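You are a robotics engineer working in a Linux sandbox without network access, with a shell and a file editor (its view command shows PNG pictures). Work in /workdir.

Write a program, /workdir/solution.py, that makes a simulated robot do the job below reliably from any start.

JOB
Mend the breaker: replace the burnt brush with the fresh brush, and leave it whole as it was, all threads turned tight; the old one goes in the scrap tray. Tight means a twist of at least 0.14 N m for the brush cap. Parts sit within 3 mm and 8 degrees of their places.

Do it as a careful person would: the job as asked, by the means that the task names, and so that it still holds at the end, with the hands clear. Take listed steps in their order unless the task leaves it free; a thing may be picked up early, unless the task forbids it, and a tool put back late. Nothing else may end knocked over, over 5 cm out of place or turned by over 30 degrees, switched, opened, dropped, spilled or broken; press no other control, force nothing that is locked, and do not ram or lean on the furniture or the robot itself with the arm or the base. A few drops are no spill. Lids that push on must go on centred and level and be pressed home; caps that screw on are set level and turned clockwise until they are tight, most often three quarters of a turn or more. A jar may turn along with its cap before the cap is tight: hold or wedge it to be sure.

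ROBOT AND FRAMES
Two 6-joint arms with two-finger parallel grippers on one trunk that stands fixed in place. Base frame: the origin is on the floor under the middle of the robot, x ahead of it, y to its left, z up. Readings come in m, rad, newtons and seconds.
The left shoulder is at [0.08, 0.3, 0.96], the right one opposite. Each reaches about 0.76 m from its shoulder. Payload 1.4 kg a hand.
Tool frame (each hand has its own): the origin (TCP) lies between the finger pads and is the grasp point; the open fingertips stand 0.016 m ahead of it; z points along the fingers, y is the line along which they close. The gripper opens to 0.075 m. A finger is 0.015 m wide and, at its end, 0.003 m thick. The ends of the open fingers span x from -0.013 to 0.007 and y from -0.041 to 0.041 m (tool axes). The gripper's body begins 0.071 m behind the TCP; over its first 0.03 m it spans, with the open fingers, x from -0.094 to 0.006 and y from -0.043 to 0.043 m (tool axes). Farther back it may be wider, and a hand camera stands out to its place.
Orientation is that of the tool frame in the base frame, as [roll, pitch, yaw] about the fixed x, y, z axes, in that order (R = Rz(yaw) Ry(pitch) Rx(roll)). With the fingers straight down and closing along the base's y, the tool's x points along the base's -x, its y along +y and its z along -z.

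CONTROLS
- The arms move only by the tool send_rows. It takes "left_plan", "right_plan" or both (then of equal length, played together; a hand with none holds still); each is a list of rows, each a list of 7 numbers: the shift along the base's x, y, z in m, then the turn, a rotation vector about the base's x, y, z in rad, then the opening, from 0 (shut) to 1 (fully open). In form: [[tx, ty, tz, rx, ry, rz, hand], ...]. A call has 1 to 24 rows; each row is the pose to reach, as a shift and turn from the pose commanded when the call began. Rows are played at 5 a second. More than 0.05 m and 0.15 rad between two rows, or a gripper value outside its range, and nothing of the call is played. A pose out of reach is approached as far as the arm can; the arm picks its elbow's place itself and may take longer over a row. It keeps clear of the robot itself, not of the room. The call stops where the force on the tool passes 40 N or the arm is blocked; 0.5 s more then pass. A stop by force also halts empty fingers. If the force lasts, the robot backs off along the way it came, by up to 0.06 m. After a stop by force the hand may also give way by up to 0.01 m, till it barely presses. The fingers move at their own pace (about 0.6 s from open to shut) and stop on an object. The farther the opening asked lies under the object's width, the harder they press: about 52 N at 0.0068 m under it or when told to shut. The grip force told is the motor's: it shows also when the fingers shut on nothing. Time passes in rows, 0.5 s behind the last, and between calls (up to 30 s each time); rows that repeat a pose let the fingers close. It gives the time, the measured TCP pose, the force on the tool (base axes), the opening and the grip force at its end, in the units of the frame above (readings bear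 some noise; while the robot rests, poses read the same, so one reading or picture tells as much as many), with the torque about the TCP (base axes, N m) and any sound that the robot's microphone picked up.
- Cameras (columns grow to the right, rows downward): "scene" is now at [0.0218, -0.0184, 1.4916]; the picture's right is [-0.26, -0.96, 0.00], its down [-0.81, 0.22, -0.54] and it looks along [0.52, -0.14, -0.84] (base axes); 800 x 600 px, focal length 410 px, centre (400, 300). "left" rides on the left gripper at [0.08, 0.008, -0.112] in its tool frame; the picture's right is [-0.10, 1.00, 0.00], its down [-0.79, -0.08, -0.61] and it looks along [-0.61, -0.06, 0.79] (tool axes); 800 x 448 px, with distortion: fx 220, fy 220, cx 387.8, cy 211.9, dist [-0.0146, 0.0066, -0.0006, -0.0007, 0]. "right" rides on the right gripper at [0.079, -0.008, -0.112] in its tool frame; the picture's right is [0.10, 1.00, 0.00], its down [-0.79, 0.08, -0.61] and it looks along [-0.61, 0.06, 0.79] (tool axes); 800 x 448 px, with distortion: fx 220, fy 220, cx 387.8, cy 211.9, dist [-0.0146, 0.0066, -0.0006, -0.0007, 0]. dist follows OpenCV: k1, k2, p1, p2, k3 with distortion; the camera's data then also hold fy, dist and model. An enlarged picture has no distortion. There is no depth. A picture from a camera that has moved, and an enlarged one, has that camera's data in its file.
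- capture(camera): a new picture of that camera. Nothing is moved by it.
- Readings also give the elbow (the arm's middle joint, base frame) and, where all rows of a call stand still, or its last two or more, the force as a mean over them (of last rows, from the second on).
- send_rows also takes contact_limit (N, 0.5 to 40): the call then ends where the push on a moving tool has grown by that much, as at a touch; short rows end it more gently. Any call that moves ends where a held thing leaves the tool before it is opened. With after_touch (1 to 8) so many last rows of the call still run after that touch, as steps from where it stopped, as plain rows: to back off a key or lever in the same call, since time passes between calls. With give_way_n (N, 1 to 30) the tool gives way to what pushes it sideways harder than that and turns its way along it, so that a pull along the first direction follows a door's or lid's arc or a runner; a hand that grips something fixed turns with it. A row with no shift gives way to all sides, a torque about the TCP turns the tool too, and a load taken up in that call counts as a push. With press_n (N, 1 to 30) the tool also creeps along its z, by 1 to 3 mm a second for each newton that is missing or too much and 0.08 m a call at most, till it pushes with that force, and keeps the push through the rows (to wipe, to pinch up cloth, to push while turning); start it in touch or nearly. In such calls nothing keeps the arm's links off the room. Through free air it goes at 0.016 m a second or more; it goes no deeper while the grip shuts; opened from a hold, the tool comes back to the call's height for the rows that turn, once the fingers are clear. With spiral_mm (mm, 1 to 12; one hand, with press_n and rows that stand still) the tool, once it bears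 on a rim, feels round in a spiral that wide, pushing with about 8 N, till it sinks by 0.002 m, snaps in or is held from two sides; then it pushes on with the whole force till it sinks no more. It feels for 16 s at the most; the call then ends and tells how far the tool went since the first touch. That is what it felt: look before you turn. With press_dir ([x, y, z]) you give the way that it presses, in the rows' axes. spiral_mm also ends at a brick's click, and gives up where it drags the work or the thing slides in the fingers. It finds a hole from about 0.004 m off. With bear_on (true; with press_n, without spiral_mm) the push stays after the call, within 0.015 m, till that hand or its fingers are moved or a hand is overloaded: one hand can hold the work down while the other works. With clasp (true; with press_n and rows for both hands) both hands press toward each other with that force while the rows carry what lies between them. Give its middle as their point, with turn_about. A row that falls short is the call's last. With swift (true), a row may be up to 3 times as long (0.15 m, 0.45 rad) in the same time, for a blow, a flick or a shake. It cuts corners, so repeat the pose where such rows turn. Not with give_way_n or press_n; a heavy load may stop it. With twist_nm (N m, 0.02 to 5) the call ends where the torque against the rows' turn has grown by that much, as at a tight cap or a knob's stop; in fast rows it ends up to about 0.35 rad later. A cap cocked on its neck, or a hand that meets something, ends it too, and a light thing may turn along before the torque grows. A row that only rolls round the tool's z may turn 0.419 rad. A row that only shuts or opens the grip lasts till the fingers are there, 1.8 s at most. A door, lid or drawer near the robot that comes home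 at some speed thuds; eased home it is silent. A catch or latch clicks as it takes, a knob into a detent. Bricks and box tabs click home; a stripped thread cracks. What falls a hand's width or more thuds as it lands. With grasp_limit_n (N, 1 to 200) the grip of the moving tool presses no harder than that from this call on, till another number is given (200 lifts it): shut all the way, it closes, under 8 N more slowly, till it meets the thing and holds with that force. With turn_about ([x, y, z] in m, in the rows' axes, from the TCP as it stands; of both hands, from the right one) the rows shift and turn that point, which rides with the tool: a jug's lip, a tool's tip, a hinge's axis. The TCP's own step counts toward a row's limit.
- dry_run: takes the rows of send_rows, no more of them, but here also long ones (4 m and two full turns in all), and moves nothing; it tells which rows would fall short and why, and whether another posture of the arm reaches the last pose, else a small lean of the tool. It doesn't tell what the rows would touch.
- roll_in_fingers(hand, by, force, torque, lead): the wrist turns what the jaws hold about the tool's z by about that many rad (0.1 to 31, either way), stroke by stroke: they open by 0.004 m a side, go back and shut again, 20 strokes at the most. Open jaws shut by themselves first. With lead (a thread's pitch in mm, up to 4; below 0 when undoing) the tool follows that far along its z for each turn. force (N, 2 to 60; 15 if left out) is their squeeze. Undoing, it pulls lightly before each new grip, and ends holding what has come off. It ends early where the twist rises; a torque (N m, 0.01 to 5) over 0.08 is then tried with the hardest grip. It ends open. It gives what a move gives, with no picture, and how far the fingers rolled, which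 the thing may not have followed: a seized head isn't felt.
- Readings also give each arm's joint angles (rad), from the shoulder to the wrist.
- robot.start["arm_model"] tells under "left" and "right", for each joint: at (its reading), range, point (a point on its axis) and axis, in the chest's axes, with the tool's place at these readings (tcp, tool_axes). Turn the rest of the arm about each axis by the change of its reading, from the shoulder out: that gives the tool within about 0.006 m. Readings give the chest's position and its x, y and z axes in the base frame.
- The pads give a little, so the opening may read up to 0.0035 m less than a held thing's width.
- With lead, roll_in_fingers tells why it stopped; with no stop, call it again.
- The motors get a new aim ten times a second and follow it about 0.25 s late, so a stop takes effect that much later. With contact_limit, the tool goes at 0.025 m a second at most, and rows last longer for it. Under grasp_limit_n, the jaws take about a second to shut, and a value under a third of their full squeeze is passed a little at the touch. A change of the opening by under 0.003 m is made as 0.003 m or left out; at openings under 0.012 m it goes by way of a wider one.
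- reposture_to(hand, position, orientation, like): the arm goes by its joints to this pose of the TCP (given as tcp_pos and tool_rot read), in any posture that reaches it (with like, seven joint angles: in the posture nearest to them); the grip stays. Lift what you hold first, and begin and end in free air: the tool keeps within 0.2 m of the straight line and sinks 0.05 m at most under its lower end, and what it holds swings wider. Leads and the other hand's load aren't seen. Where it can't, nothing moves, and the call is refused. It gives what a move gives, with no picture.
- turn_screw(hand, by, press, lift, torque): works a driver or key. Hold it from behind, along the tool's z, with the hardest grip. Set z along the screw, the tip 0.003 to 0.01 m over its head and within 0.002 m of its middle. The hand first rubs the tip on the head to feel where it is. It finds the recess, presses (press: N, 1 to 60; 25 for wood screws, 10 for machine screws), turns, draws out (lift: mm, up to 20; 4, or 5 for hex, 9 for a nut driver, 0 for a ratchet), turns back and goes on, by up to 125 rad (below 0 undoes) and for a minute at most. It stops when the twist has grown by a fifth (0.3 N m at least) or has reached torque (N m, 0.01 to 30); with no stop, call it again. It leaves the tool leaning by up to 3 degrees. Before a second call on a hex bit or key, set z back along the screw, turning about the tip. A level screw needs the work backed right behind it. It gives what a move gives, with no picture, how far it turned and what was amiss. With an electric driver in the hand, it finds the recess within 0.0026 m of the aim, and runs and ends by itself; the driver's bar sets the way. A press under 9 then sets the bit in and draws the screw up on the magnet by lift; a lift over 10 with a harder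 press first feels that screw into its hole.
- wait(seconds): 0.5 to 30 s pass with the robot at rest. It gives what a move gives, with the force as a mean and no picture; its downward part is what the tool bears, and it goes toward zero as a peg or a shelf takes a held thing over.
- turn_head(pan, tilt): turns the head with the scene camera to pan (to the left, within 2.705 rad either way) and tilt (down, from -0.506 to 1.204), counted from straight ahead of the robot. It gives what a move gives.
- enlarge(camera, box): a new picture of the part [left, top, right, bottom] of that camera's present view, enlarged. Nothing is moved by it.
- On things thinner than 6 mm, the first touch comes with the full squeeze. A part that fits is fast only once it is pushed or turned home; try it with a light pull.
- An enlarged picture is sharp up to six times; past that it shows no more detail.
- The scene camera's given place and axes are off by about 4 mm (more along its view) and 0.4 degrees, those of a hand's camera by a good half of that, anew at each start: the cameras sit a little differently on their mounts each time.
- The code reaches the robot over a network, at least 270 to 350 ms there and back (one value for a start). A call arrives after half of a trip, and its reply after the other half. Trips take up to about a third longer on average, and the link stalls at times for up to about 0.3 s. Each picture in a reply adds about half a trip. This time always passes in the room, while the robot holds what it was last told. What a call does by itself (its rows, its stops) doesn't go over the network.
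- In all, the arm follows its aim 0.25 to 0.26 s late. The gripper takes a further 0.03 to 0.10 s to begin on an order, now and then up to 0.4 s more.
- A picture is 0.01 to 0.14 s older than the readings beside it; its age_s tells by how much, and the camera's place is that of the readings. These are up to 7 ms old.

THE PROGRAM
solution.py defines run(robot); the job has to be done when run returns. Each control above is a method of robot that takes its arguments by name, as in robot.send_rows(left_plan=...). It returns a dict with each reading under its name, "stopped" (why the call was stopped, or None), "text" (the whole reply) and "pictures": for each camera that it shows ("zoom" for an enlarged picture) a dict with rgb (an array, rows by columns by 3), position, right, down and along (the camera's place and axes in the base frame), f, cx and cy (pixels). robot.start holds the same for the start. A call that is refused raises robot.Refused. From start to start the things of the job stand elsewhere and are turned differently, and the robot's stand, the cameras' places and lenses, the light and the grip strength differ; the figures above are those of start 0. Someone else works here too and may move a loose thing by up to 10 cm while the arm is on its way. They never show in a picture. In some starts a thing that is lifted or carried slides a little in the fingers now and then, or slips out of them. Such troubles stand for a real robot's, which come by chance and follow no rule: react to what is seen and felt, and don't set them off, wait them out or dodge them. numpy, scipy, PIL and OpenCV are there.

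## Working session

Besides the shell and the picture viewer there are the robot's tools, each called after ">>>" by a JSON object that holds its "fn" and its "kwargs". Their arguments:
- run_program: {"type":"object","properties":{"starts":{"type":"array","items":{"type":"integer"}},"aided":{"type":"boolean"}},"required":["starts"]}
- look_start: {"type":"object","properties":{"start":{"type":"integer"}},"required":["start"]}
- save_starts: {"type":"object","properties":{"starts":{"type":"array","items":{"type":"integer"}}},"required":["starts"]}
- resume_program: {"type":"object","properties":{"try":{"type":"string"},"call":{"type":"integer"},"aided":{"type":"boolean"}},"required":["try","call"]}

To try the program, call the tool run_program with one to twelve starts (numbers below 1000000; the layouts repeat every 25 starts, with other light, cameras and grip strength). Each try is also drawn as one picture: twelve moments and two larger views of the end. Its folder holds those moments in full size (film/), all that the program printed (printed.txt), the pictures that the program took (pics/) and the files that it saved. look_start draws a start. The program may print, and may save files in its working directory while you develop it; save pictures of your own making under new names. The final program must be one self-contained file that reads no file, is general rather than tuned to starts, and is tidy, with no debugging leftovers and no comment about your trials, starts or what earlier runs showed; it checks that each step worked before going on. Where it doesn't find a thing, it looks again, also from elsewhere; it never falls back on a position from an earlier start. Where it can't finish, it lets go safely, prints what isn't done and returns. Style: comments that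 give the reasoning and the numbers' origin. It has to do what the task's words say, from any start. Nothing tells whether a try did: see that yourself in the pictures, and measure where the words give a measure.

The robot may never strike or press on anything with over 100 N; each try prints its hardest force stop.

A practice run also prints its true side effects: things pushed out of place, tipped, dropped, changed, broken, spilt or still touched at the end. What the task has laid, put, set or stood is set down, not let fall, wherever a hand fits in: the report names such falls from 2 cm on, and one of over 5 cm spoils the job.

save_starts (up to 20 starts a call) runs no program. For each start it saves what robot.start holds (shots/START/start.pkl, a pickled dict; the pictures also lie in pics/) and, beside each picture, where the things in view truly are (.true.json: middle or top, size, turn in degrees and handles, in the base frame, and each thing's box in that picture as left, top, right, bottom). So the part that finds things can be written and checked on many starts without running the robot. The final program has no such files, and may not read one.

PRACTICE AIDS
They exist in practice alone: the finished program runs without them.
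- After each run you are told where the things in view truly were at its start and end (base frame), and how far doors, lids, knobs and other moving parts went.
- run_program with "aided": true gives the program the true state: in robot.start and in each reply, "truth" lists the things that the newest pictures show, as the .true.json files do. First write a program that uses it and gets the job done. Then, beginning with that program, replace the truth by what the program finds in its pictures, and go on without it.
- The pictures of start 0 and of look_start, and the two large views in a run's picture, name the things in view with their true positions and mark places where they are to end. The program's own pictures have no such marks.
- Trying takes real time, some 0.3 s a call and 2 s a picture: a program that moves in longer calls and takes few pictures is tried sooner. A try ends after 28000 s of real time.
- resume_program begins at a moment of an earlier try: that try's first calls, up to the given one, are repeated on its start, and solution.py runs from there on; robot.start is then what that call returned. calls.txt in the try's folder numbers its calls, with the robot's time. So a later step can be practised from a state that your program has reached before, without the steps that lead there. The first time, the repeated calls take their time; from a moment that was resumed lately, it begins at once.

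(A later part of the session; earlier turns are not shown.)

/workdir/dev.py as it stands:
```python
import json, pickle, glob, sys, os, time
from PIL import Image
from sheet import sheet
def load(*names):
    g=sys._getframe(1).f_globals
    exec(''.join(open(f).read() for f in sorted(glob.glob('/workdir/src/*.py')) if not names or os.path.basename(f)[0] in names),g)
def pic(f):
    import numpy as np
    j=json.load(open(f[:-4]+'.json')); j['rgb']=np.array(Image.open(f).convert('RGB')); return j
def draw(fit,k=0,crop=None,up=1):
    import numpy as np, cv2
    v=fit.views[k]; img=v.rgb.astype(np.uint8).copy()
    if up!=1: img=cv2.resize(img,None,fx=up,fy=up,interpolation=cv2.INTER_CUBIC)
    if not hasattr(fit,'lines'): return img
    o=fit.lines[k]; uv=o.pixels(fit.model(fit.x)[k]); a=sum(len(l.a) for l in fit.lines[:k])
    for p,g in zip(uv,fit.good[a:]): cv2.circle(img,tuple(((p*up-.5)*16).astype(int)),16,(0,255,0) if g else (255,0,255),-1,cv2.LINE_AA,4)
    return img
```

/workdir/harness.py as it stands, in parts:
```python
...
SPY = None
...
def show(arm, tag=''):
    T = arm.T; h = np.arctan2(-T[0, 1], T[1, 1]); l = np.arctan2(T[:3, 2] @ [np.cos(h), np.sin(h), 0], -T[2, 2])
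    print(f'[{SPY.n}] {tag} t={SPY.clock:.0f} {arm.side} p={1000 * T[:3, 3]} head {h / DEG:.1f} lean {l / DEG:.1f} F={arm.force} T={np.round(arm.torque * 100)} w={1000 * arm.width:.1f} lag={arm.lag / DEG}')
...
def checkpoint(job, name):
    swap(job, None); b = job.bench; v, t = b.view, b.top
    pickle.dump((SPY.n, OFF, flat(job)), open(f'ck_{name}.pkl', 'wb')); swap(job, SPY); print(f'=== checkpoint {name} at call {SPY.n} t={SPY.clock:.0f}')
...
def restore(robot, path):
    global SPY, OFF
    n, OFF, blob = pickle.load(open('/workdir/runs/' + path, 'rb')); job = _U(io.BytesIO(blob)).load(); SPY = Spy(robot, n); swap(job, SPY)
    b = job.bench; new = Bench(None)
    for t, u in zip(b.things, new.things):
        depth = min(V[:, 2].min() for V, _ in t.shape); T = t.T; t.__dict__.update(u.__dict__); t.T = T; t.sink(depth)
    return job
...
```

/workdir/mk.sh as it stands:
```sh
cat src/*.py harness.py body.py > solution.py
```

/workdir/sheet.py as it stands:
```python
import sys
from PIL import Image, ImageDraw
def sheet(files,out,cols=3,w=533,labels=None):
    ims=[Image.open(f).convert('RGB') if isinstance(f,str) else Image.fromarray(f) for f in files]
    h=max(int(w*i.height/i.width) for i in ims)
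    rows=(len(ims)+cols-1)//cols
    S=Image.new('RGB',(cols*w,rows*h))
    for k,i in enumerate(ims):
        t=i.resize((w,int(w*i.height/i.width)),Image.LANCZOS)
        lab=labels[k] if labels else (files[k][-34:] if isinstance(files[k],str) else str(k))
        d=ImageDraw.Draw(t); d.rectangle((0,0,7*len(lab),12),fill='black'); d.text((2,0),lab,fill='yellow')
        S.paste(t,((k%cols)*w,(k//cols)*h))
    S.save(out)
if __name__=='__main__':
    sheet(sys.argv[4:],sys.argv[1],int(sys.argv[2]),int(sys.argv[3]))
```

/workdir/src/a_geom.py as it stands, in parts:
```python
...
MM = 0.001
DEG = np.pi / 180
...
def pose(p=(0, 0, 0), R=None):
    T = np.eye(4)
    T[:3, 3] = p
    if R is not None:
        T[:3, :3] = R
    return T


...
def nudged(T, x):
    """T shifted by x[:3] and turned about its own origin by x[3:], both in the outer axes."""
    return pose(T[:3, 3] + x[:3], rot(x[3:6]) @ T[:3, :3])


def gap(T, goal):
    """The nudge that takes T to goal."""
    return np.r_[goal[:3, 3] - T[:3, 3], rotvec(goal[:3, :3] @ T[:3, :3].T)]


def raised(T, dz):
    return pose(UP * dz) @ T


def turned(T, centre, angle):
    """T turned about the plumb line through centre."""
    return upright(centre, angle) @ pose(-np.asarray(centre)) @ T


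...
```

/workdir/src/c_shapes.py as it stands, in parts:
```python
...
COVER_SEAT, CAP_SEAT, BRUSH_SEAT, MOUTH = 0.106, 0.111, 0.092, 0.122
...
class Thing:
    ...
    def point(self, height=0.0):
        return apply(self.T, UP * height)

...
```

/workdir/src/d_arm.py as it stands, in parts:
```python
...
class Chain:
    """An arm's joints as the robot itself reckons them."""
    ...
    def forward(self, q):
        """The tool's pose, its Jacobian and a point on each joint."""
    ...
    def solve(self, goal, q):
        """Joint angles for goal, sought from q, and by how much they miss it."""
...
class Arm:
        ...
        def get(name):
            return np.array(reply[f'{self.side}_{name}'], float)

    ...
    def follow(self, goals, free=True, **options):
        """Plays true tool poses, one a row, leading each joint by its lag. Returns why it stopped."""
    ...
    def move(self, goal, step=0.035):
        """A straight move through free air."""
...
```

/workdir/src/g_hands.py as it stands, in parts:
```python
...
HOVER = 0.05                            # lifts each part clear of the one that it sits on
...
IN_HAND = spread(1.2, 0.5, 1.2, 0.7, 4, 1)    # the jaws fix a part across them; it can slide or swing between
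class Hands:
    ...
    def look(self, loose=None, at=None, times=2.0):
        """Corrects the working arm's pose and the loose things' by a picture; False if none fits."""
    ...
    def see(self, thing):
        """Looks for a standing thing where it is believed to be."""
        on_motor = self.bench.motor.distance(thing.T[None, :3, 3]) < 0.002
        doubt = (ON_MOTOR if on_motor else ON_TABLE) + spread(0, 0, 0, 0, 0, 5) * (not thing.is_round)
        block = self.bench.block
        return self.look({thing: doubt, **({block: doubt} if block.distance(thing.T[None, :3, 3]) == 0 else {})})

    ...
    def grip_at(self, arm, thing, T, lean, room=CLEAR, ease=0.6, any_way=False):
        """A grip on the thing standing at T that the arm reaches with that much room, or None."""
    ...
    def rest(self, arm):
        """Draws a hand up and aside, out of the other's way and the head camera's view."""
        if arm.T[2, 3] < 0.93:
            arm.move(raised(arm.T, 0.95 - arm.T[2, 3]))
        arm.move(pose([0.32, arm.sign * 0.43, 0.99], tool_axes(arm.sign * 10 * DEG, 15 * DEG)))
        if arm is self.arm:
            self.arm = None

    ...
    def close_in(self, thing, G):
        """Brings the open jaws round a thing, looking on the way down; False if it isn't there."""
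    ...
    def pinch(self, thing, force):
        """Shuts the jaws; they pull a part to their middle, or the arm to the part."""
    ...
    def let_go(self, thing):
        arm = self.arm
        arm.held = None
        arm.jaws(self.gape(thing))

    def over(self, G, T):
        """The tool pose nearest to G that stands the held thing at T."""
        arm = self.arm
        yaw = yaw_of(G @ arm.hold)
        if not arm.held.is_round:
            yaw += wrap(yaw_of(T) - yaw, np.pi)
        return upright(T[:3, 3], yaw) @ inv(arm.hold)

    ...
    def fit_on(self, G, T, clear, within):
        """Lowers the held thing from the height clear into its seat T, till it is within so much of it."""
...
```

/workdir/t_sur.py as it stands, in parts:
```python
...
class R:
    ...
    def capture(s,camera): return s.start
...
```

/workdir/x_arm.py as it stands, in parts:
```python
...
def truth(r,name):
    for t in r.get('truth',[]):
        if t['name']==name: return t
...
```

>>> {"fn": "resume_program", "kwargs": {"try": "runs/019_start0", "call": 252, "aided": true}}

```text
start 0: the program ran to its end; ended at 548 s after 64 calls; force stops 0; side effects: br cap is still touched; picture: runs/020_start0/film.png
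truly, at the start (base frame, m): fresh brush middle [0.435, -0.08, 0.765], turned -81.0 degrees; brush cover middle [0.393, 0.055, 0.866], turned -81.0 degrees; scrap top [0.288, -0.063, 0.744], turned -75.0 degrees; red tray middle [0.276, 0.376, 0.758], turned -81.0 degrees; scrap tray middle [0.288, -0.063, 0.754], turned -75.0 degrees; brush leaflet middle [0.622, 0.11, 0.873], turned -85.0 degrees
truly, at the end (base frame, m): fresh brush middle [0.393, 0.055, 0.854], turned -81.0 degrees; brush cap middle [0.393, 0.055, 0.866], turned -120.0 degrees; brush cover middle [0.525, 0.388, 0.76], turned -81.0 degrees; burnt brush middle [0.286, -0.059, 0.766], turned -41.0 degrees; scrap top [0.288, -0.063, 0.744], turned -75.0 degrees; scrap tray middle [0.288, -0.063, 0.754], turned -75.0 degrees; brush leaflet middle [0.614, 0.062, 0.873], turned -81.0 degrees; red tray middle [0.276, 0.376, 0.758], turned -81.0 degrees
ook left d=[ 0.2 -0.5 -0.1][-0.  -0.2 -0.1] [('motor', 359, 0.81), ('cap', 65, 0.89)] cap moved [ 0.1  0.1 -0.2][ 0.1 -0.   0. ] vs truth [0.1 0.1 0.4] tilt 0.1/0 yaw -81/-70.0
[274] stroke 3 t=438 left p=[384.   56.1 879. ] head -56.7 lean 9.9 F=[-0.4 -0.5  3.1] T=[ 19. -12.   8.] w=33.1 lag=[ 0.2  0.3  1.4 -0.6  0.1 -0.7]
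   [280] look left d=[ 0.4 -0.4  0. ][-0.  -0.3 -0.1] [('motor', 364, 0.81), ('cap', 66, 0.88)] cap moved [ 0.1  0.1 -0.2][ 0.1 -0.   0. ] vs truth [ 0.1  0.1 -0.1] tilt 0.1/0 yaw -81/174.0
[281] stroke 4 t=456 left p=[383.8  55.4 878. ] head -56.7 lean 10.2 F=[-1.9 -0.6  1.5] T=[ 10. -13.   6.] w=33.1 lag=[ 0.1  0.6  1.1  0.1  0.1 -0.8]
   [287] look left d=[ 0.6 -0.9  0. ][-0.1 -0.3 -0.1] [('motor', 357, 0.79), ('cap', 65, 0.89)] cap moved [ 0.1  0.1 -0.1][ 0.1 -0.   0. ] vs truth [0.1 0.1 0.4] tilt 0.1/0 yaw -81/57.0
[288] stroke 5 t=476 left p=[384.   56.9 877.2] head -56.9 lean 10.0 F=[-1.4 -0.3  1.7] T=[ 21. -25.   8.] w=33.1 lag=[ 0.3  0.3  1.4 -0.4  0.4 -0.4]
   [294] look left d=[ 0.6 -0.9 -0.2][-0.1 -0.3 -0. ] [('motor', 353, 0.79), ('cap', 64, 0.89)] cap moved [ 0.1  0.1 -0.1][ 0.1 -0.   0. ] vs truth [ 0.1  0.1 -0.1] tilt 0.1/0 yaw -81/-59.0
[295] stroke 6 t=494 left p=[383.2  56.6 875.9] head -56.6 lean 9.5 F=[-1.8  0.9  0.6] T=[-3. -4.  5.] w=33.1 lag=[ 0.2  0.   1.2 -0.8  0.2 -0.8]
   [301] look left d=[ 0.2 -0.6  0.1][-0.  -0.2 -0.1] [('motor', 361, 0.79), ('cap', 65, 0.91)] cap moved [ 0.1  0.1 -0.1][ 0.1 -0.1  0. ] vs truth [0.1 0.1 0.4] tilt 0.1/0 yaw -81/-175.0
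[302] stroke 7 t=512 left p=[384.2  56.  876.4] head -57.0 lean 10.1 F=[-1.   0.1  2.6] T=[ 11. -14.   6.] w=33.1 lag=[ 0.2  0.4  1.3 -0.4  0.4 -0.4]
   [308] look left d=[ 0.2 -0.6 -0.1][-0.  -0.2 -0. ] [('motor', 364, 0.81), ('cap', 66, 0.91)] cap moved [ 0.1  0.1 -0. ][ 0.1 -0.1  0. ] vs truth [ 0.1  0.1 -0.1] tilt 0.1/0 yaw -81/68.0
[309] stroke 8 t=531 left p=[384.9  54.6 874.8] head -56.6 lean 10.5 F=[1.2 0.2 2.4] T=[ 0. -3.  5.] w=32.9 lag=[ 0.1  0.5  0.7  0.5  0.2 -1.1]
   [315] look left d=[-0.  -0.1 -0. ][ 0.  -0.1 -0. ] [('motor', 360, 0.81), ('cap', 63, 0.9)] cap moved [0.1 0.1 0.1][ 0.1 -0.   0. ] vs truth [0.1 0.1 0.4] tilt 0.1/0 yaw -81/-48.0
   [316] NOTE ['stopped in row 15 (left hand): the torque grew by the amount asked; the commanded pose is now the measured one']
[316] stroke 9 t=547 left p=[383.7  55.5 875.4] head -12.1 lean 9.8 F=[ 0.4 -0.9 -0.3] T=[29. -2. -7.] w=32.9 lag=[ 0.  0.  0. -0.  0.  0.]
=== checkpoint tight at call 316 t=547
```

```bash
cd /workdir && cut -c1-230 runs/020_start0/printed.txt | head -12
```

```text
[253] stroke 0 t=384 left p=[383.9  57.4 876.5] head -58.5 lean 9.8 F=[-0.2 -1.8  1.2] T=[11.  0.  4.] w=33.1 lag=[ 0.3 -0.3  0.5  0.1 -0.  -0.7]
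   [259] look left d=[ 0.  -0.4  0.1][ 0.  -0.3 -0.2] [('motor', 362, 0.8), ('cap', 64, 0.89)] cap moved [ 0.1  0.1 -0.3][ 0.1 -0.  -0. ] vs truth [0.1 0.1 0.4] tilt 0.1/0 yaw -81/163.0
[260] stroke 1 t=402 left p=[384.3  55.9 878.4] head -57.0 lean 9.8 F=[-3.4  1.1 -0.7] T=[  8. -48.   1.] w=32.9 lag=[ 0.1 -0.2  1.6 -0.4 -0.1 -0.5]
   [266] look left d=[ 0.  -0.8 -0. ][-0.1 -0.3 -0.1] [('motor', 363, 0.82), ('cap', 66, 0.91)] cap moved [ 0.1  0.1 -0.3][ 0.1 -0.   0. ] vs truth [ 0.1  0.1 -0.1] tilt 0.1/0 yaw -81/47.0
[267] stroke 2 t=420 left p=[384.2  55.6 879.1] head -56.7 lean 10.2 F=[-2.7  0.8  1.1] T=[-1. -5.  2.] w=32.9 lag=[ 0.2  0.4  1.2 -0.1  0.2 -0.8]
   [273] look left d=[ 0.2 -0.5 -0.1][-0.  -0.2 -0.1] [('motor', 359, 0.81), ('cap', 65, 0.89)] cap moved [ 0.1  0.1 -0.2][ 0.1 -0.   0. ] vs truth [0.1 0.1 0.4] tilt 0.1/0 yaw -81/-70.0
[274] stroke 3 t=438 left p=[384.   56.1 879. ] head -56.7 lean 9.9 F=[-0.4 -0.5  3.1] T=[ 19. -12.   8.] w=33.1 lag=[ 0.2  0.3  1.4 -0.6  0.1 -0.7]
   [280] look left d=[ 0.4 -0.4  0. ][-0.  -0.3 -0.1] [('motor', 364, 0.81), ('cap', 66, 0.88)] cap moved [ 0.1  0.1 -0.2][ 0.1 -0.   0. ] vs truth [ 0.1  0.1 -0.1] tilt 0.1/0 yaw -81/174.0
[281] stroke 4 t=456 left p=[383.8  55.4 878. ] head -56.7 lean 10.2 F=[-1.9 -0.6  1.5] T=[ 10. -13.   6.] w=33.1 lag=[ 0.1  0.6  1.1  0.1  0.1 -0.8]
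   [287] look left d=[ 0.6 -0.9  0. ][-0.1 -0.3 -0.1] [('motor', 357, 0.79), ('cap', 65, 0.89)] cap moved [ 0.1  0.1 -0.1][ 0.1 -0.   0. ] vs truth [0.1 0.1 0.4] tilt 0.1/0 yaw -81/57.0
[288] stroke 5 t=476 left p=[384.   56.9 877.2] head -56.9 lean 10.0 F=[-1.4 -0.3  1.7] T=[ 21. -25.   8.] w=33.1 lag=[ 0.3  0.3  1.4 -0.4  0.4 -0.4]
   [294] look left d=[ 0.6 -0.9 -0.2][-0.1 -0.3 -0. ] [('motor', 353, 0.79), ('cap', 64, 0.89)] cap moved [ 0.1  0.1 -0.1][ 0.1 -0.   0. ] vs truth [ 0.1  0.1 -0.1] tilt 0.1/0 yaw -81/-59.0
```

```bash
cd /workdir && cat > body.py <<'EOF'
def run(robot):
    job=restore(robot,'020_start0/ck_tight.pkl'); b=job.bench; cap=b.cap; arm=job.arm; headings,lean=job.hl
    seat=b.seat(CAP_SEAT); start=arm.T
    def yaw():
        r=SPY.capture(camera='left'); return SPY.truth['brush cap']['yaw']
    print(SPY.truth.get('brush cap'))
    for a in (1,2,3,4,5,6,8,10,12,15,18,22,26,30,35):
        arm.follow([turned(start,seat[:3,3],-a*DEG)]*3,free=False)
        print(a,'turned',round(gap(start,arm.T)[5]/DEG,1),'Tz',round(arm.torque[2],3),'lag',arm.lag/DEG,'cap',yaw())
    print(SPY.truth['brush cap']); print(arm.text)
EOF
sh mk.sh
```

```text
(no output)
```

>>> {"fn": "resume_program", "kwargs": {"try": "runs/020_start0", "call": 316, "aided": true}}

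```text
start 0: the program ran to its end; ended at 576 s after 30 calls; force stops 0; side effects: br cap is still touched; picture: runs/021_start0/film.png
truly, at the start (base frame, m): fresh brush middle [0.435, -0.08, 0.765], turned -81.0 degrees; brush cover middle [0.393, 0.055, 0.866], turned -81.0 degrees; scrap top [0.288, -0.063, 0.744], turned -75.0 degrees; red tray middle [0.276, 0.376, 0.758], turned -81.0 degrees; scrap tray middle [0.288, -0.063, 0.754], turned -75.0 degrees; brush leaflet middle [0.622, 0.11, 0.873], turned -85.0 degrees
truly, at the end (base frame, m): brush cap middle [0.393, 0.055, 0.866], turned -140.0 degrees; burnt brush middle [0.286, -0.059, 0.766], turned -41.0 degrees; scrap top [0.288, -0.063, 0.744], turned -75.0 degrees; scrap tray middle [0.288, -0.063, 0.754], turned -75.0 degrees; brush leaflet middle [0.614, 0.062, 0.873], turned -81.0 degrees; red tray middle [0.276, 0.376, 0.758], turned -81.0 degrees
{'name': 'brush cap', 'centre': [0.393, 0.055, 0.866], 'size': [0.034, 0.034, 0.03], 'yaw': -120.0, 'tilt': 0, 'foot_top_z': [0.851, 0.881], 'n': 316}
1 turned -0.3 Tz 0.13 lag [ 0.1  0.1 -0.1 -0.1 -0.3 -1.1] cap -120.0
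2 turned -0.7 Tz 0.14 lag [ 0.1  0.4 -0.4 -0.1 -0.4 -1.7] cap -121.0
3 turned -1.7 Tz 0.16 lag [ 0.1  0.4 -0.4 -0.2 -0.4 -1.7] cap -122.0
4 turned -2.3 Tz 0.14 lag [ 0.   0.3 -0.3 -0.5 -0.6 -2.1] cap -122.0
5 turned -3.7 Tz 0.16 lag [-0.   0.4 -0.3 -0.4 -0.6 -1.8] cap -123.0
6 turned -4.7 Tz 0.15 lag [ 0.   0.5 -0.4 -0.5 -0.6 -1.7] cap -125.0
8 turned -6.5 Tz 0.18 lag [-0.   0.6 -0.6 -0.4 -0.6 -1.9] cap -126.0
10 turned -8.4 Tz 0.18 lag [-0.   0.6 -0.4 -0.5 -0.6 -1.9] cap -128.0
12 turned -10.2 Tz 0.22 lag [ 0.1  0.6 -0.4 -0.5 -0.6 -2.2] cap -130.0
15 turned -13.2 Tz 0.22 lag [ 0.2  0.5 -0.4 -0.6 -0.6 -2.2] cap -132.0
18 turned -15.9 Tz 0.29 lag [ 0.3  0.4 -0.1 -0.7 -0.6 -2.4] cap -135.0
22 turned -20.1 Tz 0.24 lag [ 0.3  0.2  0.2 -0.6 -0.6 -2.3] cap -139.0
26 turned -23.1 Tz 0.41 lag [ 0.3  0.2  0.1 -0.6 -0.6 -3.2] cap -140.0
30 turned -26.5 Tz 0.51 lag [ 0.3  0.4 -0.2 -0.6 -0.7 -3.8] cap -140.0
35 turned -31.1 Tz 0.54 lag [ 0.3  0.6 -0.5 -0.1 -0.7 -4.2] cap -140.0
{'name': 'brush cap', 'centre': [0.393, 0.055, 0.866], 'size': [0.034, 0.034, 0.03], 'yaw': -140.0, 'tilt': 0, 'foot_top_z': [0.851, 0.881], 'n': 346}
clock: 574.9
left_tcp_pos: [0.3963, 0.0673, 0.8733]
left_tool_rot: [-3.096, 0.079, 2.33]
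left_wrist_force: [-2.6, 0.8, 0.1]
left_wrist_torque: [0.29, -0.1, 0.54]
left_gripper_width: 0.0331
left_finger_force: 30.5
left_joint angles: [0.602, 0.691, 0.0, 1.309, 1.075, 1.51, -0.209]
left_elbow: [0.2151, 0.1929, 1.1641]
right_tcp_pos: [0.3303, -0.4222, 0.985]
right_tool_rot: [3.098, 0.19, 2.974]
right_wrist_force: [0.0, 0.6, 0.1]
right_wrist_torque: [-0.03, -0.01, -0.02]
right_gripper_width: 0.0359
right_finger_force: 0.1
right_joint angles: [-0.438, 0.096, 0.0, 1.691, 1.183, 1.478, -0.267]
right_elbow: [0.1008, -0.319, 1.223]
left joints allow a turn about the tool's z of: [1.745, -2.443]
chest position: [0.0, 0.0001, 0.9599]
chest axes: [[1.0, 0.0, 0.0], [0.0, 1.0, 0.0], [0.0, 0.0, 1.0]]
head pan, tilt: [0.101, 1.1]
```

```bash
cd /workdir && cat > body.py <<'EOF'
def run(robot):
    job=restore(robot,'020_start0/ck_tight.pkl'); b=job.bench; cap=b.cap; arm=job.arm; headings,lean=job.hl
    seat=b.seat(CAP_SEAT); start=arm.T; np.set_printoptions(precision=2)
    L=[];W=[]
    for d in ((0,0,-8),(0,0,-16),(0,0,0),(8,0,0),(-8,0,0),(0,8,0),(0,-8,0),(0,0,8),(0,0,0)):
        arm.follow([pose(np.array(d)*MM)@start]*4,free=False)
        tau=arm.chain.forward(arm.q)[1].T@np.r_[arm.force,arm.torque]; L.append(arm.lag); W.append(tau)
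        print(d,'F',arm.force,'lag',arm.lag/DEG,'tau',tau)
    L=np.array(L);W=np.array(W)
    print('K',[np.round(np.polyfit(L[:,j],W[:,j],1),2) for j in range(6)])
    arm.follow([turned(start,seat[:3,3],-a*DEG) for a in range(2,26,2)],free=False)
    job.let_go(cap); cap.T=seat; arm.move(raised(arm.T,HOVER))
    cover=b.cover; T=b.seat(COVER_SEAT)
    G=job.grip_at(arm,cover,cover.T,lean); H=job.grip_at(arm,cover,T,lean)
    print(job.close_in(cover,G), job.pinch(cover,30)); arm.move(raised(arm.T,0.02),0.01)
    job.fit_on(H,T,0.039,0.009); show(arm); job.look({cover:IN_HAND}); job.H=H
    checkpoint(job,'coveron')
EOF
sh mk.sh
```

```text
(no output)
```

>>> {"fn": "resume_program", "kwargs": {"try": "runs/020_start0", "call": 316, "aided": true}}

```text
start 0: the program ran to its end; ended at 602 s after 40 calls; force stops 0; side effects: br cover is still touched; picture: runs/022_start0/film.png
truly, at the start (base frame, m): fresh brush middle [0.435, -0.08, 0.765], turned -81.0 degrees; brush cover middle [0.393, 0.055, 0.866], turned -81.0 degrees; scrap top [0.288, -0.063, 0.744], turned -75.0 degrees; red tray middle [0.276, 0.376, 0.758], turned -81.0 degrees; scrap tray middle [0.288, -0.063, 0.754], turned -75.0 degrees; brush leaflet middle [0.622, 0.11, 0.873], turned -85.0 degrees
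truly, at the end (base frame, m): brush cap middle [0.393, 0.055, 0.866], turned -140.0 degrees; brush cover middle [0.394, 0.058, 0.871], turned -77.0 degrees; burnt brush middle [0.286, -0.059, 0.766], turned -41.0 degrees; scrap top [0.288, -0.063, 0.744], turned -75.0 degrees; scrap tray middle [0.288, -0.063, 0.754], turned -75.0 degrees; brush leaflet middle [0.614, 0.062, 0.873], turned -81.0 degrees; red tray middle [0.276, 0.376, 0.758], turned -81.0 degrees
 0.36  0.89  0.65 -0.09  0.  ]
(8, 0, 0) F [-3.7  1.3  0.3] lag [-0.65  0.63 -0.65 -0.77  0.17 -0.73] tau [ 0.37  0.1   0.91  0.82 -0.07  0.04]
(-8, 0, 0) F [ 2.5 -1.2  1.8] lag [ 0.25 -0.74  0.77  0.8   0.15  0.23] tau [-0.14 -0.85 -1.13 -0.54  0.06 -0.02]
(0, 8, 0) F [-0.6 -3.9  0.5] lag [-0.97  0.52 -0.6   1.6  -0.49 -1.43] tau [ 1.36 -0.12 -0.38 -0.17 -0.04  0.21]
(0, -8, 0) F [-2.1  3.  -0.9] lag [ 0.49  1.44 -1.99  0.86 -0.29  0.54] tau [-0.45  0.51  1.05  0.67  0.11 -0.15]
(0, 0, 8) F [-0.8  0.3 -4.5] lag [-0.08 -1.05 -1.47  1.73 -0.3  -0.6 ] tau [ 0.01  1.71  1.12 -0.03 -0.06  0.08]
(0, 0, 0) F [ 1.8 -3.   0.1] lag [-0.33 -0.68  0.58 -0.46 -0.18 -0.81] tau [ 0.51 -0.25 -0.88 -0.7   0.12  0.16]
K [array([-59.32,   0.1 ]), array([-55.13,  -0.17]), array([-58.23,  -0.44]), array([4.18, 0.02]), array([-2.26, -0.01]), array([-9.55, -0.02])]
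   [332] look left d=[ 0.05 -0.    0.3 ][-0.02 -0.02 -0.  ] [('motor', 0, 0.0), ('cover', 58, 1.0)] cover moved [-0.32 -0.24 -0.04][ 0.03 -0.    0.  ] vs truth [ 2.91  2.37 -0.04] tilt 0.0/0 yaw -81/-81.0
   [340] look left d=[ 0.04 -0.02 -0.06][-0.02 -0.   -0.  ] [('motor', 0, 0.0), ('cover', 59, 1.0)] cover moved [-0.59 -0.11  0.01][0.02 0.01 0.  ] vs truth [ 2.32  2.26 -0.02] tilt 0.0/0 yaw -81/-81.0
   [345] look left d=[0.03 0.03 0.03][-0. -0. -0.] [('motor', 0, 0.0), ('cover', 28, 1.0)] cover moved [-0.52 -0.53 -0.01][ 0. -0. -0.] vs truth [ 1.8   1.72 -0.03] tilt 0.1/0 yaw -81/-81.0
True True
   [350] look left d=[-0.07 -0.22 -0.12][-0.02  0.04 -0.  ] [('motor', 384, 0.86), ('cover', 116, 0.9)] cover moved [-1.1  -0.48 -1.35][ 0.14  0.66 -0.05] vs truth [-0.43  0.03  0.4 ] tilt 0.2/0 yaw -81/-77.0
   [352] look left d=[-0.1   0.15  0.13][ 0.02  0.02 -0.01] [('motor', 387, 0.85), ('cover', 116, 0.9)] cover moved [-0.05  0.15  0.07][ 0.11  0.02 -0.02] vs truth [-0.8   0.    0.22] tilt 0.2/0 yaw -81/-76.0
   [355] NOTE ["stopped in row 14 (left hand): the force on the tool changed by as much as was asked; the commanded pose now lies on the row's line, as far along as the tool got"]
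   lowered [-0.12  2.06  5.35] [-0.8  0.7 -0.4]
[355]  t=601 left p=[383.21  56.32 878.48] head 9.0 lean 10.4 F=[-0.8  0.7 -0.4] T=[ 1. -4. -4.] w=50.2 lag=[-0.04  0.76 -1.2   1.36 -0.28  0.19]
   [356] look left d=[0.25 1.02 0.19][-0.01 -0.    0.04] [('motor', 337, 0.85), ('cover', 116, 0.94)] cover moved [0.22 1.01 0.22][-0.03  0.    0.06] vs truth [-0.83 -0.    0.52] tilt 0.1/0 yaw -81/-77.0
=== checkpoint coveron at call 356 t=601
```

```bash
cd /workdir && cut -c1-230 runs/022_start0/printed.txt | head -12
```

```text
(0, 0, -8) F [ 0.8 -0.3  6.2] lag [-0.02  0.94  1.68 -2.01 -0.   -0.02] tau [-0.03 -2.44 -1.57  0.    0.04 -0.05]
(0, 0, -16) F [ 2.5 -2.5 10.6] lag [-0.06  1.91  1.99 -2.76 -0.02 -0.09] tau [ 0.26 -4.32 -3.28 -0.49 -0.1   0.06]
(0, 0, 0) F [-2.9  0.9 -0.4] lag [ 0.04  0.91 -0.96  0.97 -0.03 -0.15] tau [ 0.36  0.36  0.89  0.65 -0.09  0.  ]
(8, 0, 0) F [-3.7  1.3  0.3] lag [-0.65  0.63 -0.65 -0.77  0.17 -0.73] tau [ 0.37  0.1   0.91  0.82 -0.07  0.04]
(-8, 0, 0) F [ 2.5 -1.2  1.8] lag [ 0.25 -0.74  0.77  0.8   0.15  0.23] tau [-0.14 -0.85 -1.13 -0.54  0.06 -0.02]
(0, 8, 0) F [-0.6 -3.9  0.5] lag [-0.97  0.52 -0.6   1.6  -0.49 -1.43] tau [ 1.36 -0.12 -0.38 -0.17 -0.04  0.21]
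(0, -8, 0) F [-2.1  3.  -0.9] lag [ 0.49  1.44 -1.99  0.86 -0.29  0.54] tau [-0.45  0.51  1.05  0.67  0.11 -0.15]
(0, 0, 8) F [-0.8  0.3 -4.5] lag [-0.08 -1.05 -1.47  1.73 -0.3  -0.6 ] tau [ 0.01  1.71  1.12 -0.03 -0.06  0.08]
(0, 0, 0) F [ 1.8 -3.   0.1] lag [-0.33 -0.68  0.58 -0.46 -0.18 -0.81] tau [ 0.51 -0.25 -0.88 -0.7   0.12  0.16]
K [array([-59.32,   0.1 ]), array([-55.13,  -0.17]), array([-58.23,  -0.44]), array([4.18, 0.02]), array([-2.26, -0.01]), array([-9.55, -0.02])]
   [332] look left d=[ 0.05 -0.    0.3 ][-0.02 -0.02 -0.  ] [('motor', 0, 0.0), ('cover', 58, 1.0)] cover moved [-0.32 -0.24 -0.04][ 0.03 -0.    0.  ] vs truth [ 2.91  2.37 -0.04] tilt 0.0/0 yaw -81/-81.0
   [340] look left d=[ 0.04 -0.02 -0.06][-0.02 -0.   -0.  ] [('motor', 0, 0.0), ('cover', 59, 1.0)] cover moved [-0.59 -0.11  0.01][0.02 0.01 0.  ] vs truth [ 2.32  2.26 -0.02] tilt 0.0/0 yaw -81/-81.0
```

```bash
cd /workdir && ls runs/011_start0 runs/010_start0 | head -30; sed -n 1,60p lag2.py; tail -32 runs/011_start0/solution.py
```

```text
runs/010_start0:
cal.pkl
calls.txt
film
film.png
pics
printed.txt
solution.py

runs/011_start0:
calls.txt
film
film.png
log.pkl
pics
printed.txt
solution.py
from dev import *; load('a')
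from kin import Arm
from scipy.optimize import nnls
np.set_printoptions(precision=2,suppress=True,linewidth=200)
def rd(r,k): return pose(r[k+'_tcp_pos'],Rotation.from_euler('xyz',r[k+'_tool_rot']).as_matrix())
data=[]
for s in range(3):
    log=pickle.load(open(f'runs/011_start{s}/log.pkl','rb')); st=log[0][1]
    for k in('left','right'):
        a=Arm(st,k); C=rd(st,k); qs=[];qc=[];n=[];qr=[]
        for m,r in log:
            if m: C=nudged(C,m[0][k])
            T=rd(r,k); q=a.ik(T[:3,3],T[:3,:3])[0]; qs.append(q); qc.append(a.ik(C[:3,3],C[:3,:3],q)[0]); n.append(m[1] if m else 1); qr.append(np.array(r[k+'_joint angles'])[[0,1,3,4,5,6]])
        data.append((np.array(qs)/DEG,np.array(qc)/DEG,np.array(n),np.array(qr)/DEG))
pickle.dump(data,open('v/lag.pkl','wb'))
print('ik vs read',(data[0][0]-data[0][3]).std(0))
ds=[.05,.1,.2,.3,.4,.5,.6,.7,.85,1,1.3]
for j in range(6):
    out=[]
    for q,c,n,_ in data:
        dc=np.diff(c[:,j],prepend=c[0,j]); X=[]
        for d in ds:
            z=0;Z=[]
            for x in dc: z=np.clip(z+x,-d,d); Z.append(z)
            X.append(Z)
        X=np.array(X).T; v=np.clip(dc/n,-2,2); X=np.c_[X,v,-v,np.ones(len(v)),-np.ones(len(v))]
        y=c[:,j]-q[:,j]; w=nnls(X[2:],y[2:])[0]; r=y-X@w
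        out.append((r[2:].std(),np.diff(r)[2:][n[3:]==2].std(),w))
    print(j,np.array([o[0] for o in out]),np.array([o[1] for o in out]),np.mean([o[2] for o in out],0))
q,c,n,_=data[0]
for i in range(20,50): print(np.diff(c,axis=0)[i],np.diff(q,axis=0)[i],(c-q)[i+1])
def mounts(start):
    for k in('left','right'):
        T=pose(start[k+'_tcp_pos'],Rotation.from_euler('xyz',start[k+'_tool_rot']).as_matrix()); MOUNT[k]=inv(T)@View(start['pictures'][k]).read
def szoom(robot,P,half=66):
    c=SC; d=np.array(P)-c['position']; u=c['cx']+c['f']*(d@c['right'])/(d@c['along']); v=c['cy']+c['f']*(d@c['down'])/(d@c['along']); h=half*.75
    u=np.clip(u,half,800-half); v=np.clip(v,h,600-h)
    return robot.enlarge(camera='scene',box=[int(u-half),int(v-h),int(u+half),int(v+h)])
S=upright([.393,.055,.74],-81*DEG)
STATION=placed(S,MOTOR)+placed(S@pose([.14,.02,.003]),BRUSH)+placed(S@pose([.14,.02,0]),BLOCK)
def setup(robot):
    global SC
    st=pickle.load(open('/workdir/shots/0/start.pkl','rb')); mounts(st); SC=st['pictures']['scene']
def G(p,yaw=9,lean=10): return pose(p,tool_axes(yaw*DEG,lean*DEG))
C=np.array([.393,.055,0])
def run(robot):
    rng=np.random.default_rng(1); log=[]
    keep=lambda r:{k:v for k,v in r.items() if k not in('pictures','text')}
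    log.append((None,keep(robot.start)))
    def send(D,n,hold=0):
        plan={k+'_plan':[[*map(float,D[k]*min(1,(i+1)/n)),1.] for i in range(n+hold)] for k in D}
        r=robot.send_rows(**plan); log.append(((D,n,hold),keep(r)))
        if r['stopped']: print(r['stopped'])
    send({'left':np.array([-.02,-.06,.05,0,-.25,0]),'right':np.array([-.02,.06,.05,0,-.25,0])},5)
    at={k:np.zeros(6) for k in('left','right')}
    for i in range(110):
        s=[.03,.01,.005,.005,.003][i%5]; D={}
        for k in at:
            D[k]=np.clip(at[k]*.8+rng.uniform(-1,1,6)*s*np.array([1,1,.6,5,5,8]),-np.array([.03,.03,.02,.15,.15,.3]),[.03,.03,.02,.15,.15,.3])-at[k] if i%5==0 else rng.uniform(-1,1,6)*s*np.array([1,1,.6,4,4,4])
            at[k]=at[k]+D[k]
        send(D,4 if i%5==0 else 2,0 if i%2 else 2)
        if i%10==9: log.append((None,keep(robot.wait(seconds=2))))
    pickle.dump(log,open('log.pkl','wb'))
```

```bash
cd /workdir && cat > t3.py <<'EOF'
from dev import *; load('a','b','c','d')
np.set_printoptions(precision=2,suppress=True,linewidth=200)
def rd(r,k): return pose(r[k+'_tcp_pos'],Rotation.from_euler('xyz',r[k+'_tool_rot']).as_matrix())
for s in range(2):
    log=pickle.load(open(f'runs/011_start{s}/log.pkl','rb')); st=log[0][1]
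    for k in('left','right'):
        ch=Chain(st,k); C=rd(st,k); L=[];W=[];O=[];F=[]
        for m,r in log:
            if m: C=nudged(C,m[0][k])
            T=rd(r,k); q=ch.solve(T,ch.home)[0]; qc=ch.solve(C,q)[0]; J=ch.forward(q)[1]; w=np.r_[r[k+'_wrist_force'],r[k+'_wrist_torque']]
            L.append(qc-q); W.append(J.T@w); O.append(gap(T,C)); F.append(w)
        L,W,O,F=map(np.array,(L,W,O,F))
        X=np.c_[L,np.ones(len(L))]; K=np.linalg.lstsq(X,W,rcond=None)[0]
        print(s,k,'joint K\n',K[:6].T,'res',(W-X@K).std(0),'of',W.std(0))
EOF
python3 t3.py | head -16
```

```text
0 left joint K
 [[-15.64   3.7    4.99   4.09  -1.13   0.33]
 [ -5.67  -2.97 -17.74   2.46   1.87   0.22]
 [-11.95  11.78 -37.     4.38  -0.12   1.14]
 [ -6.79  13.   -20.63   0.42  -1.31   0.94]
 [  8.04  -1.78  -1.77  -2.45  -1.25   0.95]
 [ -1.49   0.36   1.03   0.55  -0.83  -2.58]] res [0.16 0.17 0.29 0.18 0.08 0.03] of [0.19 0.24 0.57 0.36 0.09 0.04]
0 right joint K
 [[-15.85  -2.24  -0.65  -0.74   0.59  -4.37]
 [  0.39  -3.14 -21.76  -2.69   0.42   1.47]
 [  4.55  16.72 -37.74  -2.92  -2.27   3.87]
 [  3.55  18.16 -17.9   -2.29  -2.3    2.12]
 [  9.19   0.64  -0.    -0.48  -2.1    2.38]
 [ -2.74  -1.22   0.02   0.28  -0.38  -2.09]] res [0.16 0.18 0.31 0.18 0.09 0.03] of [0.18 0.25 0.57 0.36 0.1  0.04]
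1 left joint K
 [[-11.45   2.77   6.72   2.39  -1.06  -3.36]
```

```bash
cd /workdir && cat > body.py <<'EOF'
def run(robot):
    job=restore(robot,'022_start0/ck_coveron.pkl'); b=job.bench; cover=b.cover; arm=job.arm; T=b.seat(COVER_SEAT); H=job.over(job.H,T)
    for d in (-3,0,3,6,9,12,15,18,22,26,30,0):
        arm.follow([raised(H,-d*MM)]*3,free=False)
        SPY.capture(camera='left'); t=SPY.truth['brush cover']
        print(d,'at',1000*(cover.point()-T[:3,3]),'F',arm.force,t['centre'],t['tilt'])
    job.let_go(cover); cover.T=T; arm.move(raised(arm.T,HOVER)); job.see(cover); job.rest(arm)
EOF
sh mk.sh
```

```text
(no output)
```

>>> {"fn": "resume_program", "kwargs": {"try": "runs/022_start0", "call": 356, "aided": true}}

```text
start 0: the program ran to its end; ended at 631 s after 29 calls; force stops 0; side effects: none; picture: runs/023_start0/film.png
truly, at the start (base frame, m): fresh brush middle [0.435, -0.08, 0.765], turned -81.0 degrees; brush cover middle [0.393, 0.055, 0.866], turned -81.0 degrees; scrap top [0.288, -0.063, 0.744], turned -75.0 degrees; red tray middle [0.276, 0.376, 0.758], turned -81.0 degrees; scrap tray middle [0.288, -0.063, 0.754], turned -75.0 degrees; brush leaflet middle [0.622, 0.11, 0.873], turned -85.0 degrees
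truly, at the end (base frame, m): brush cover middle [0.393, 0.055, 0.866], turned -81.0 degrees; burnt brush middle [0.286, -0.059, 0.766], turned -41.0 degrees; scrap top [0.288, -0.063, 0.744], turned -75.0 degrees; red tray middle [0.276, 0.376, 0.758], turned -81.0 degrees; scrap tray middle [0.288, -0.063, 0.754], turned -75.0 degrees
-3 at [1.2 2.  5. ] F [-0.8  0.5  5.7] [0.396, 0.057, 0.871] 1
0 at [2.5 1.8 4.4] F [1.  1.2 7.7] [0.397, 0.057, 0.87] 2
3 at [2.6 1.8 4.2] F [ 1.7  1.2 10.2] [0.397, 0.057, 0.87] 2
6 at [3.2 1.8 3.7] F [-0.2  1.7 11. ] [0.397, 0.057, 0.87] 3
9 at [3.2 1.6 3.4] F [ 0.5  2.2 11.7] [0.397, 0.057, 0.87] 4
12 at [3.2 1.5 1.9] F [-0.3  1.9 13.9] [0.397, 0.057, 0.869] 6
15 at [2.8 1.2 1.6] F [-0.1  1.2 13.9] [0.397, 0.057, 0.868] 5
18 at [2.6 1.  1.6] F [-0.7  1.6 15.3] [0.397, 0.057, 0.868] 5
   [373] NOTE ['heard: snap']
22 at [-0.4  0.  -1.8] F [-1.1  1.2 15.2] [0.393, 0.055, 0.866] 0
26 at [-0.4 -0.1 -1.9] F [-1.3  1.2 17. ] [0.393, 0.055, 0.866] 0
30 at [-0.1 -0.2 -1.8] F [-3.3  0.9 18.3] [0.393, 0.055, 0.866] 0
0 at [-0.4 -0.5 -2. ] F [-3.2  2.3  2.5] [0.393, 0.055, 0.866] 0
   [383] look left d=[-0.5 -0.3  0.2][-0.   0.1  0. ] [('motor', 315, 0.88), ('cover', 101, 0.87)] cover moved [-0.2 -0.   0.2][0. 0. 0.] vs truth [-0.2 -0.1  0.2] tilt 0.0/0 yaw -81/-81.0
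```

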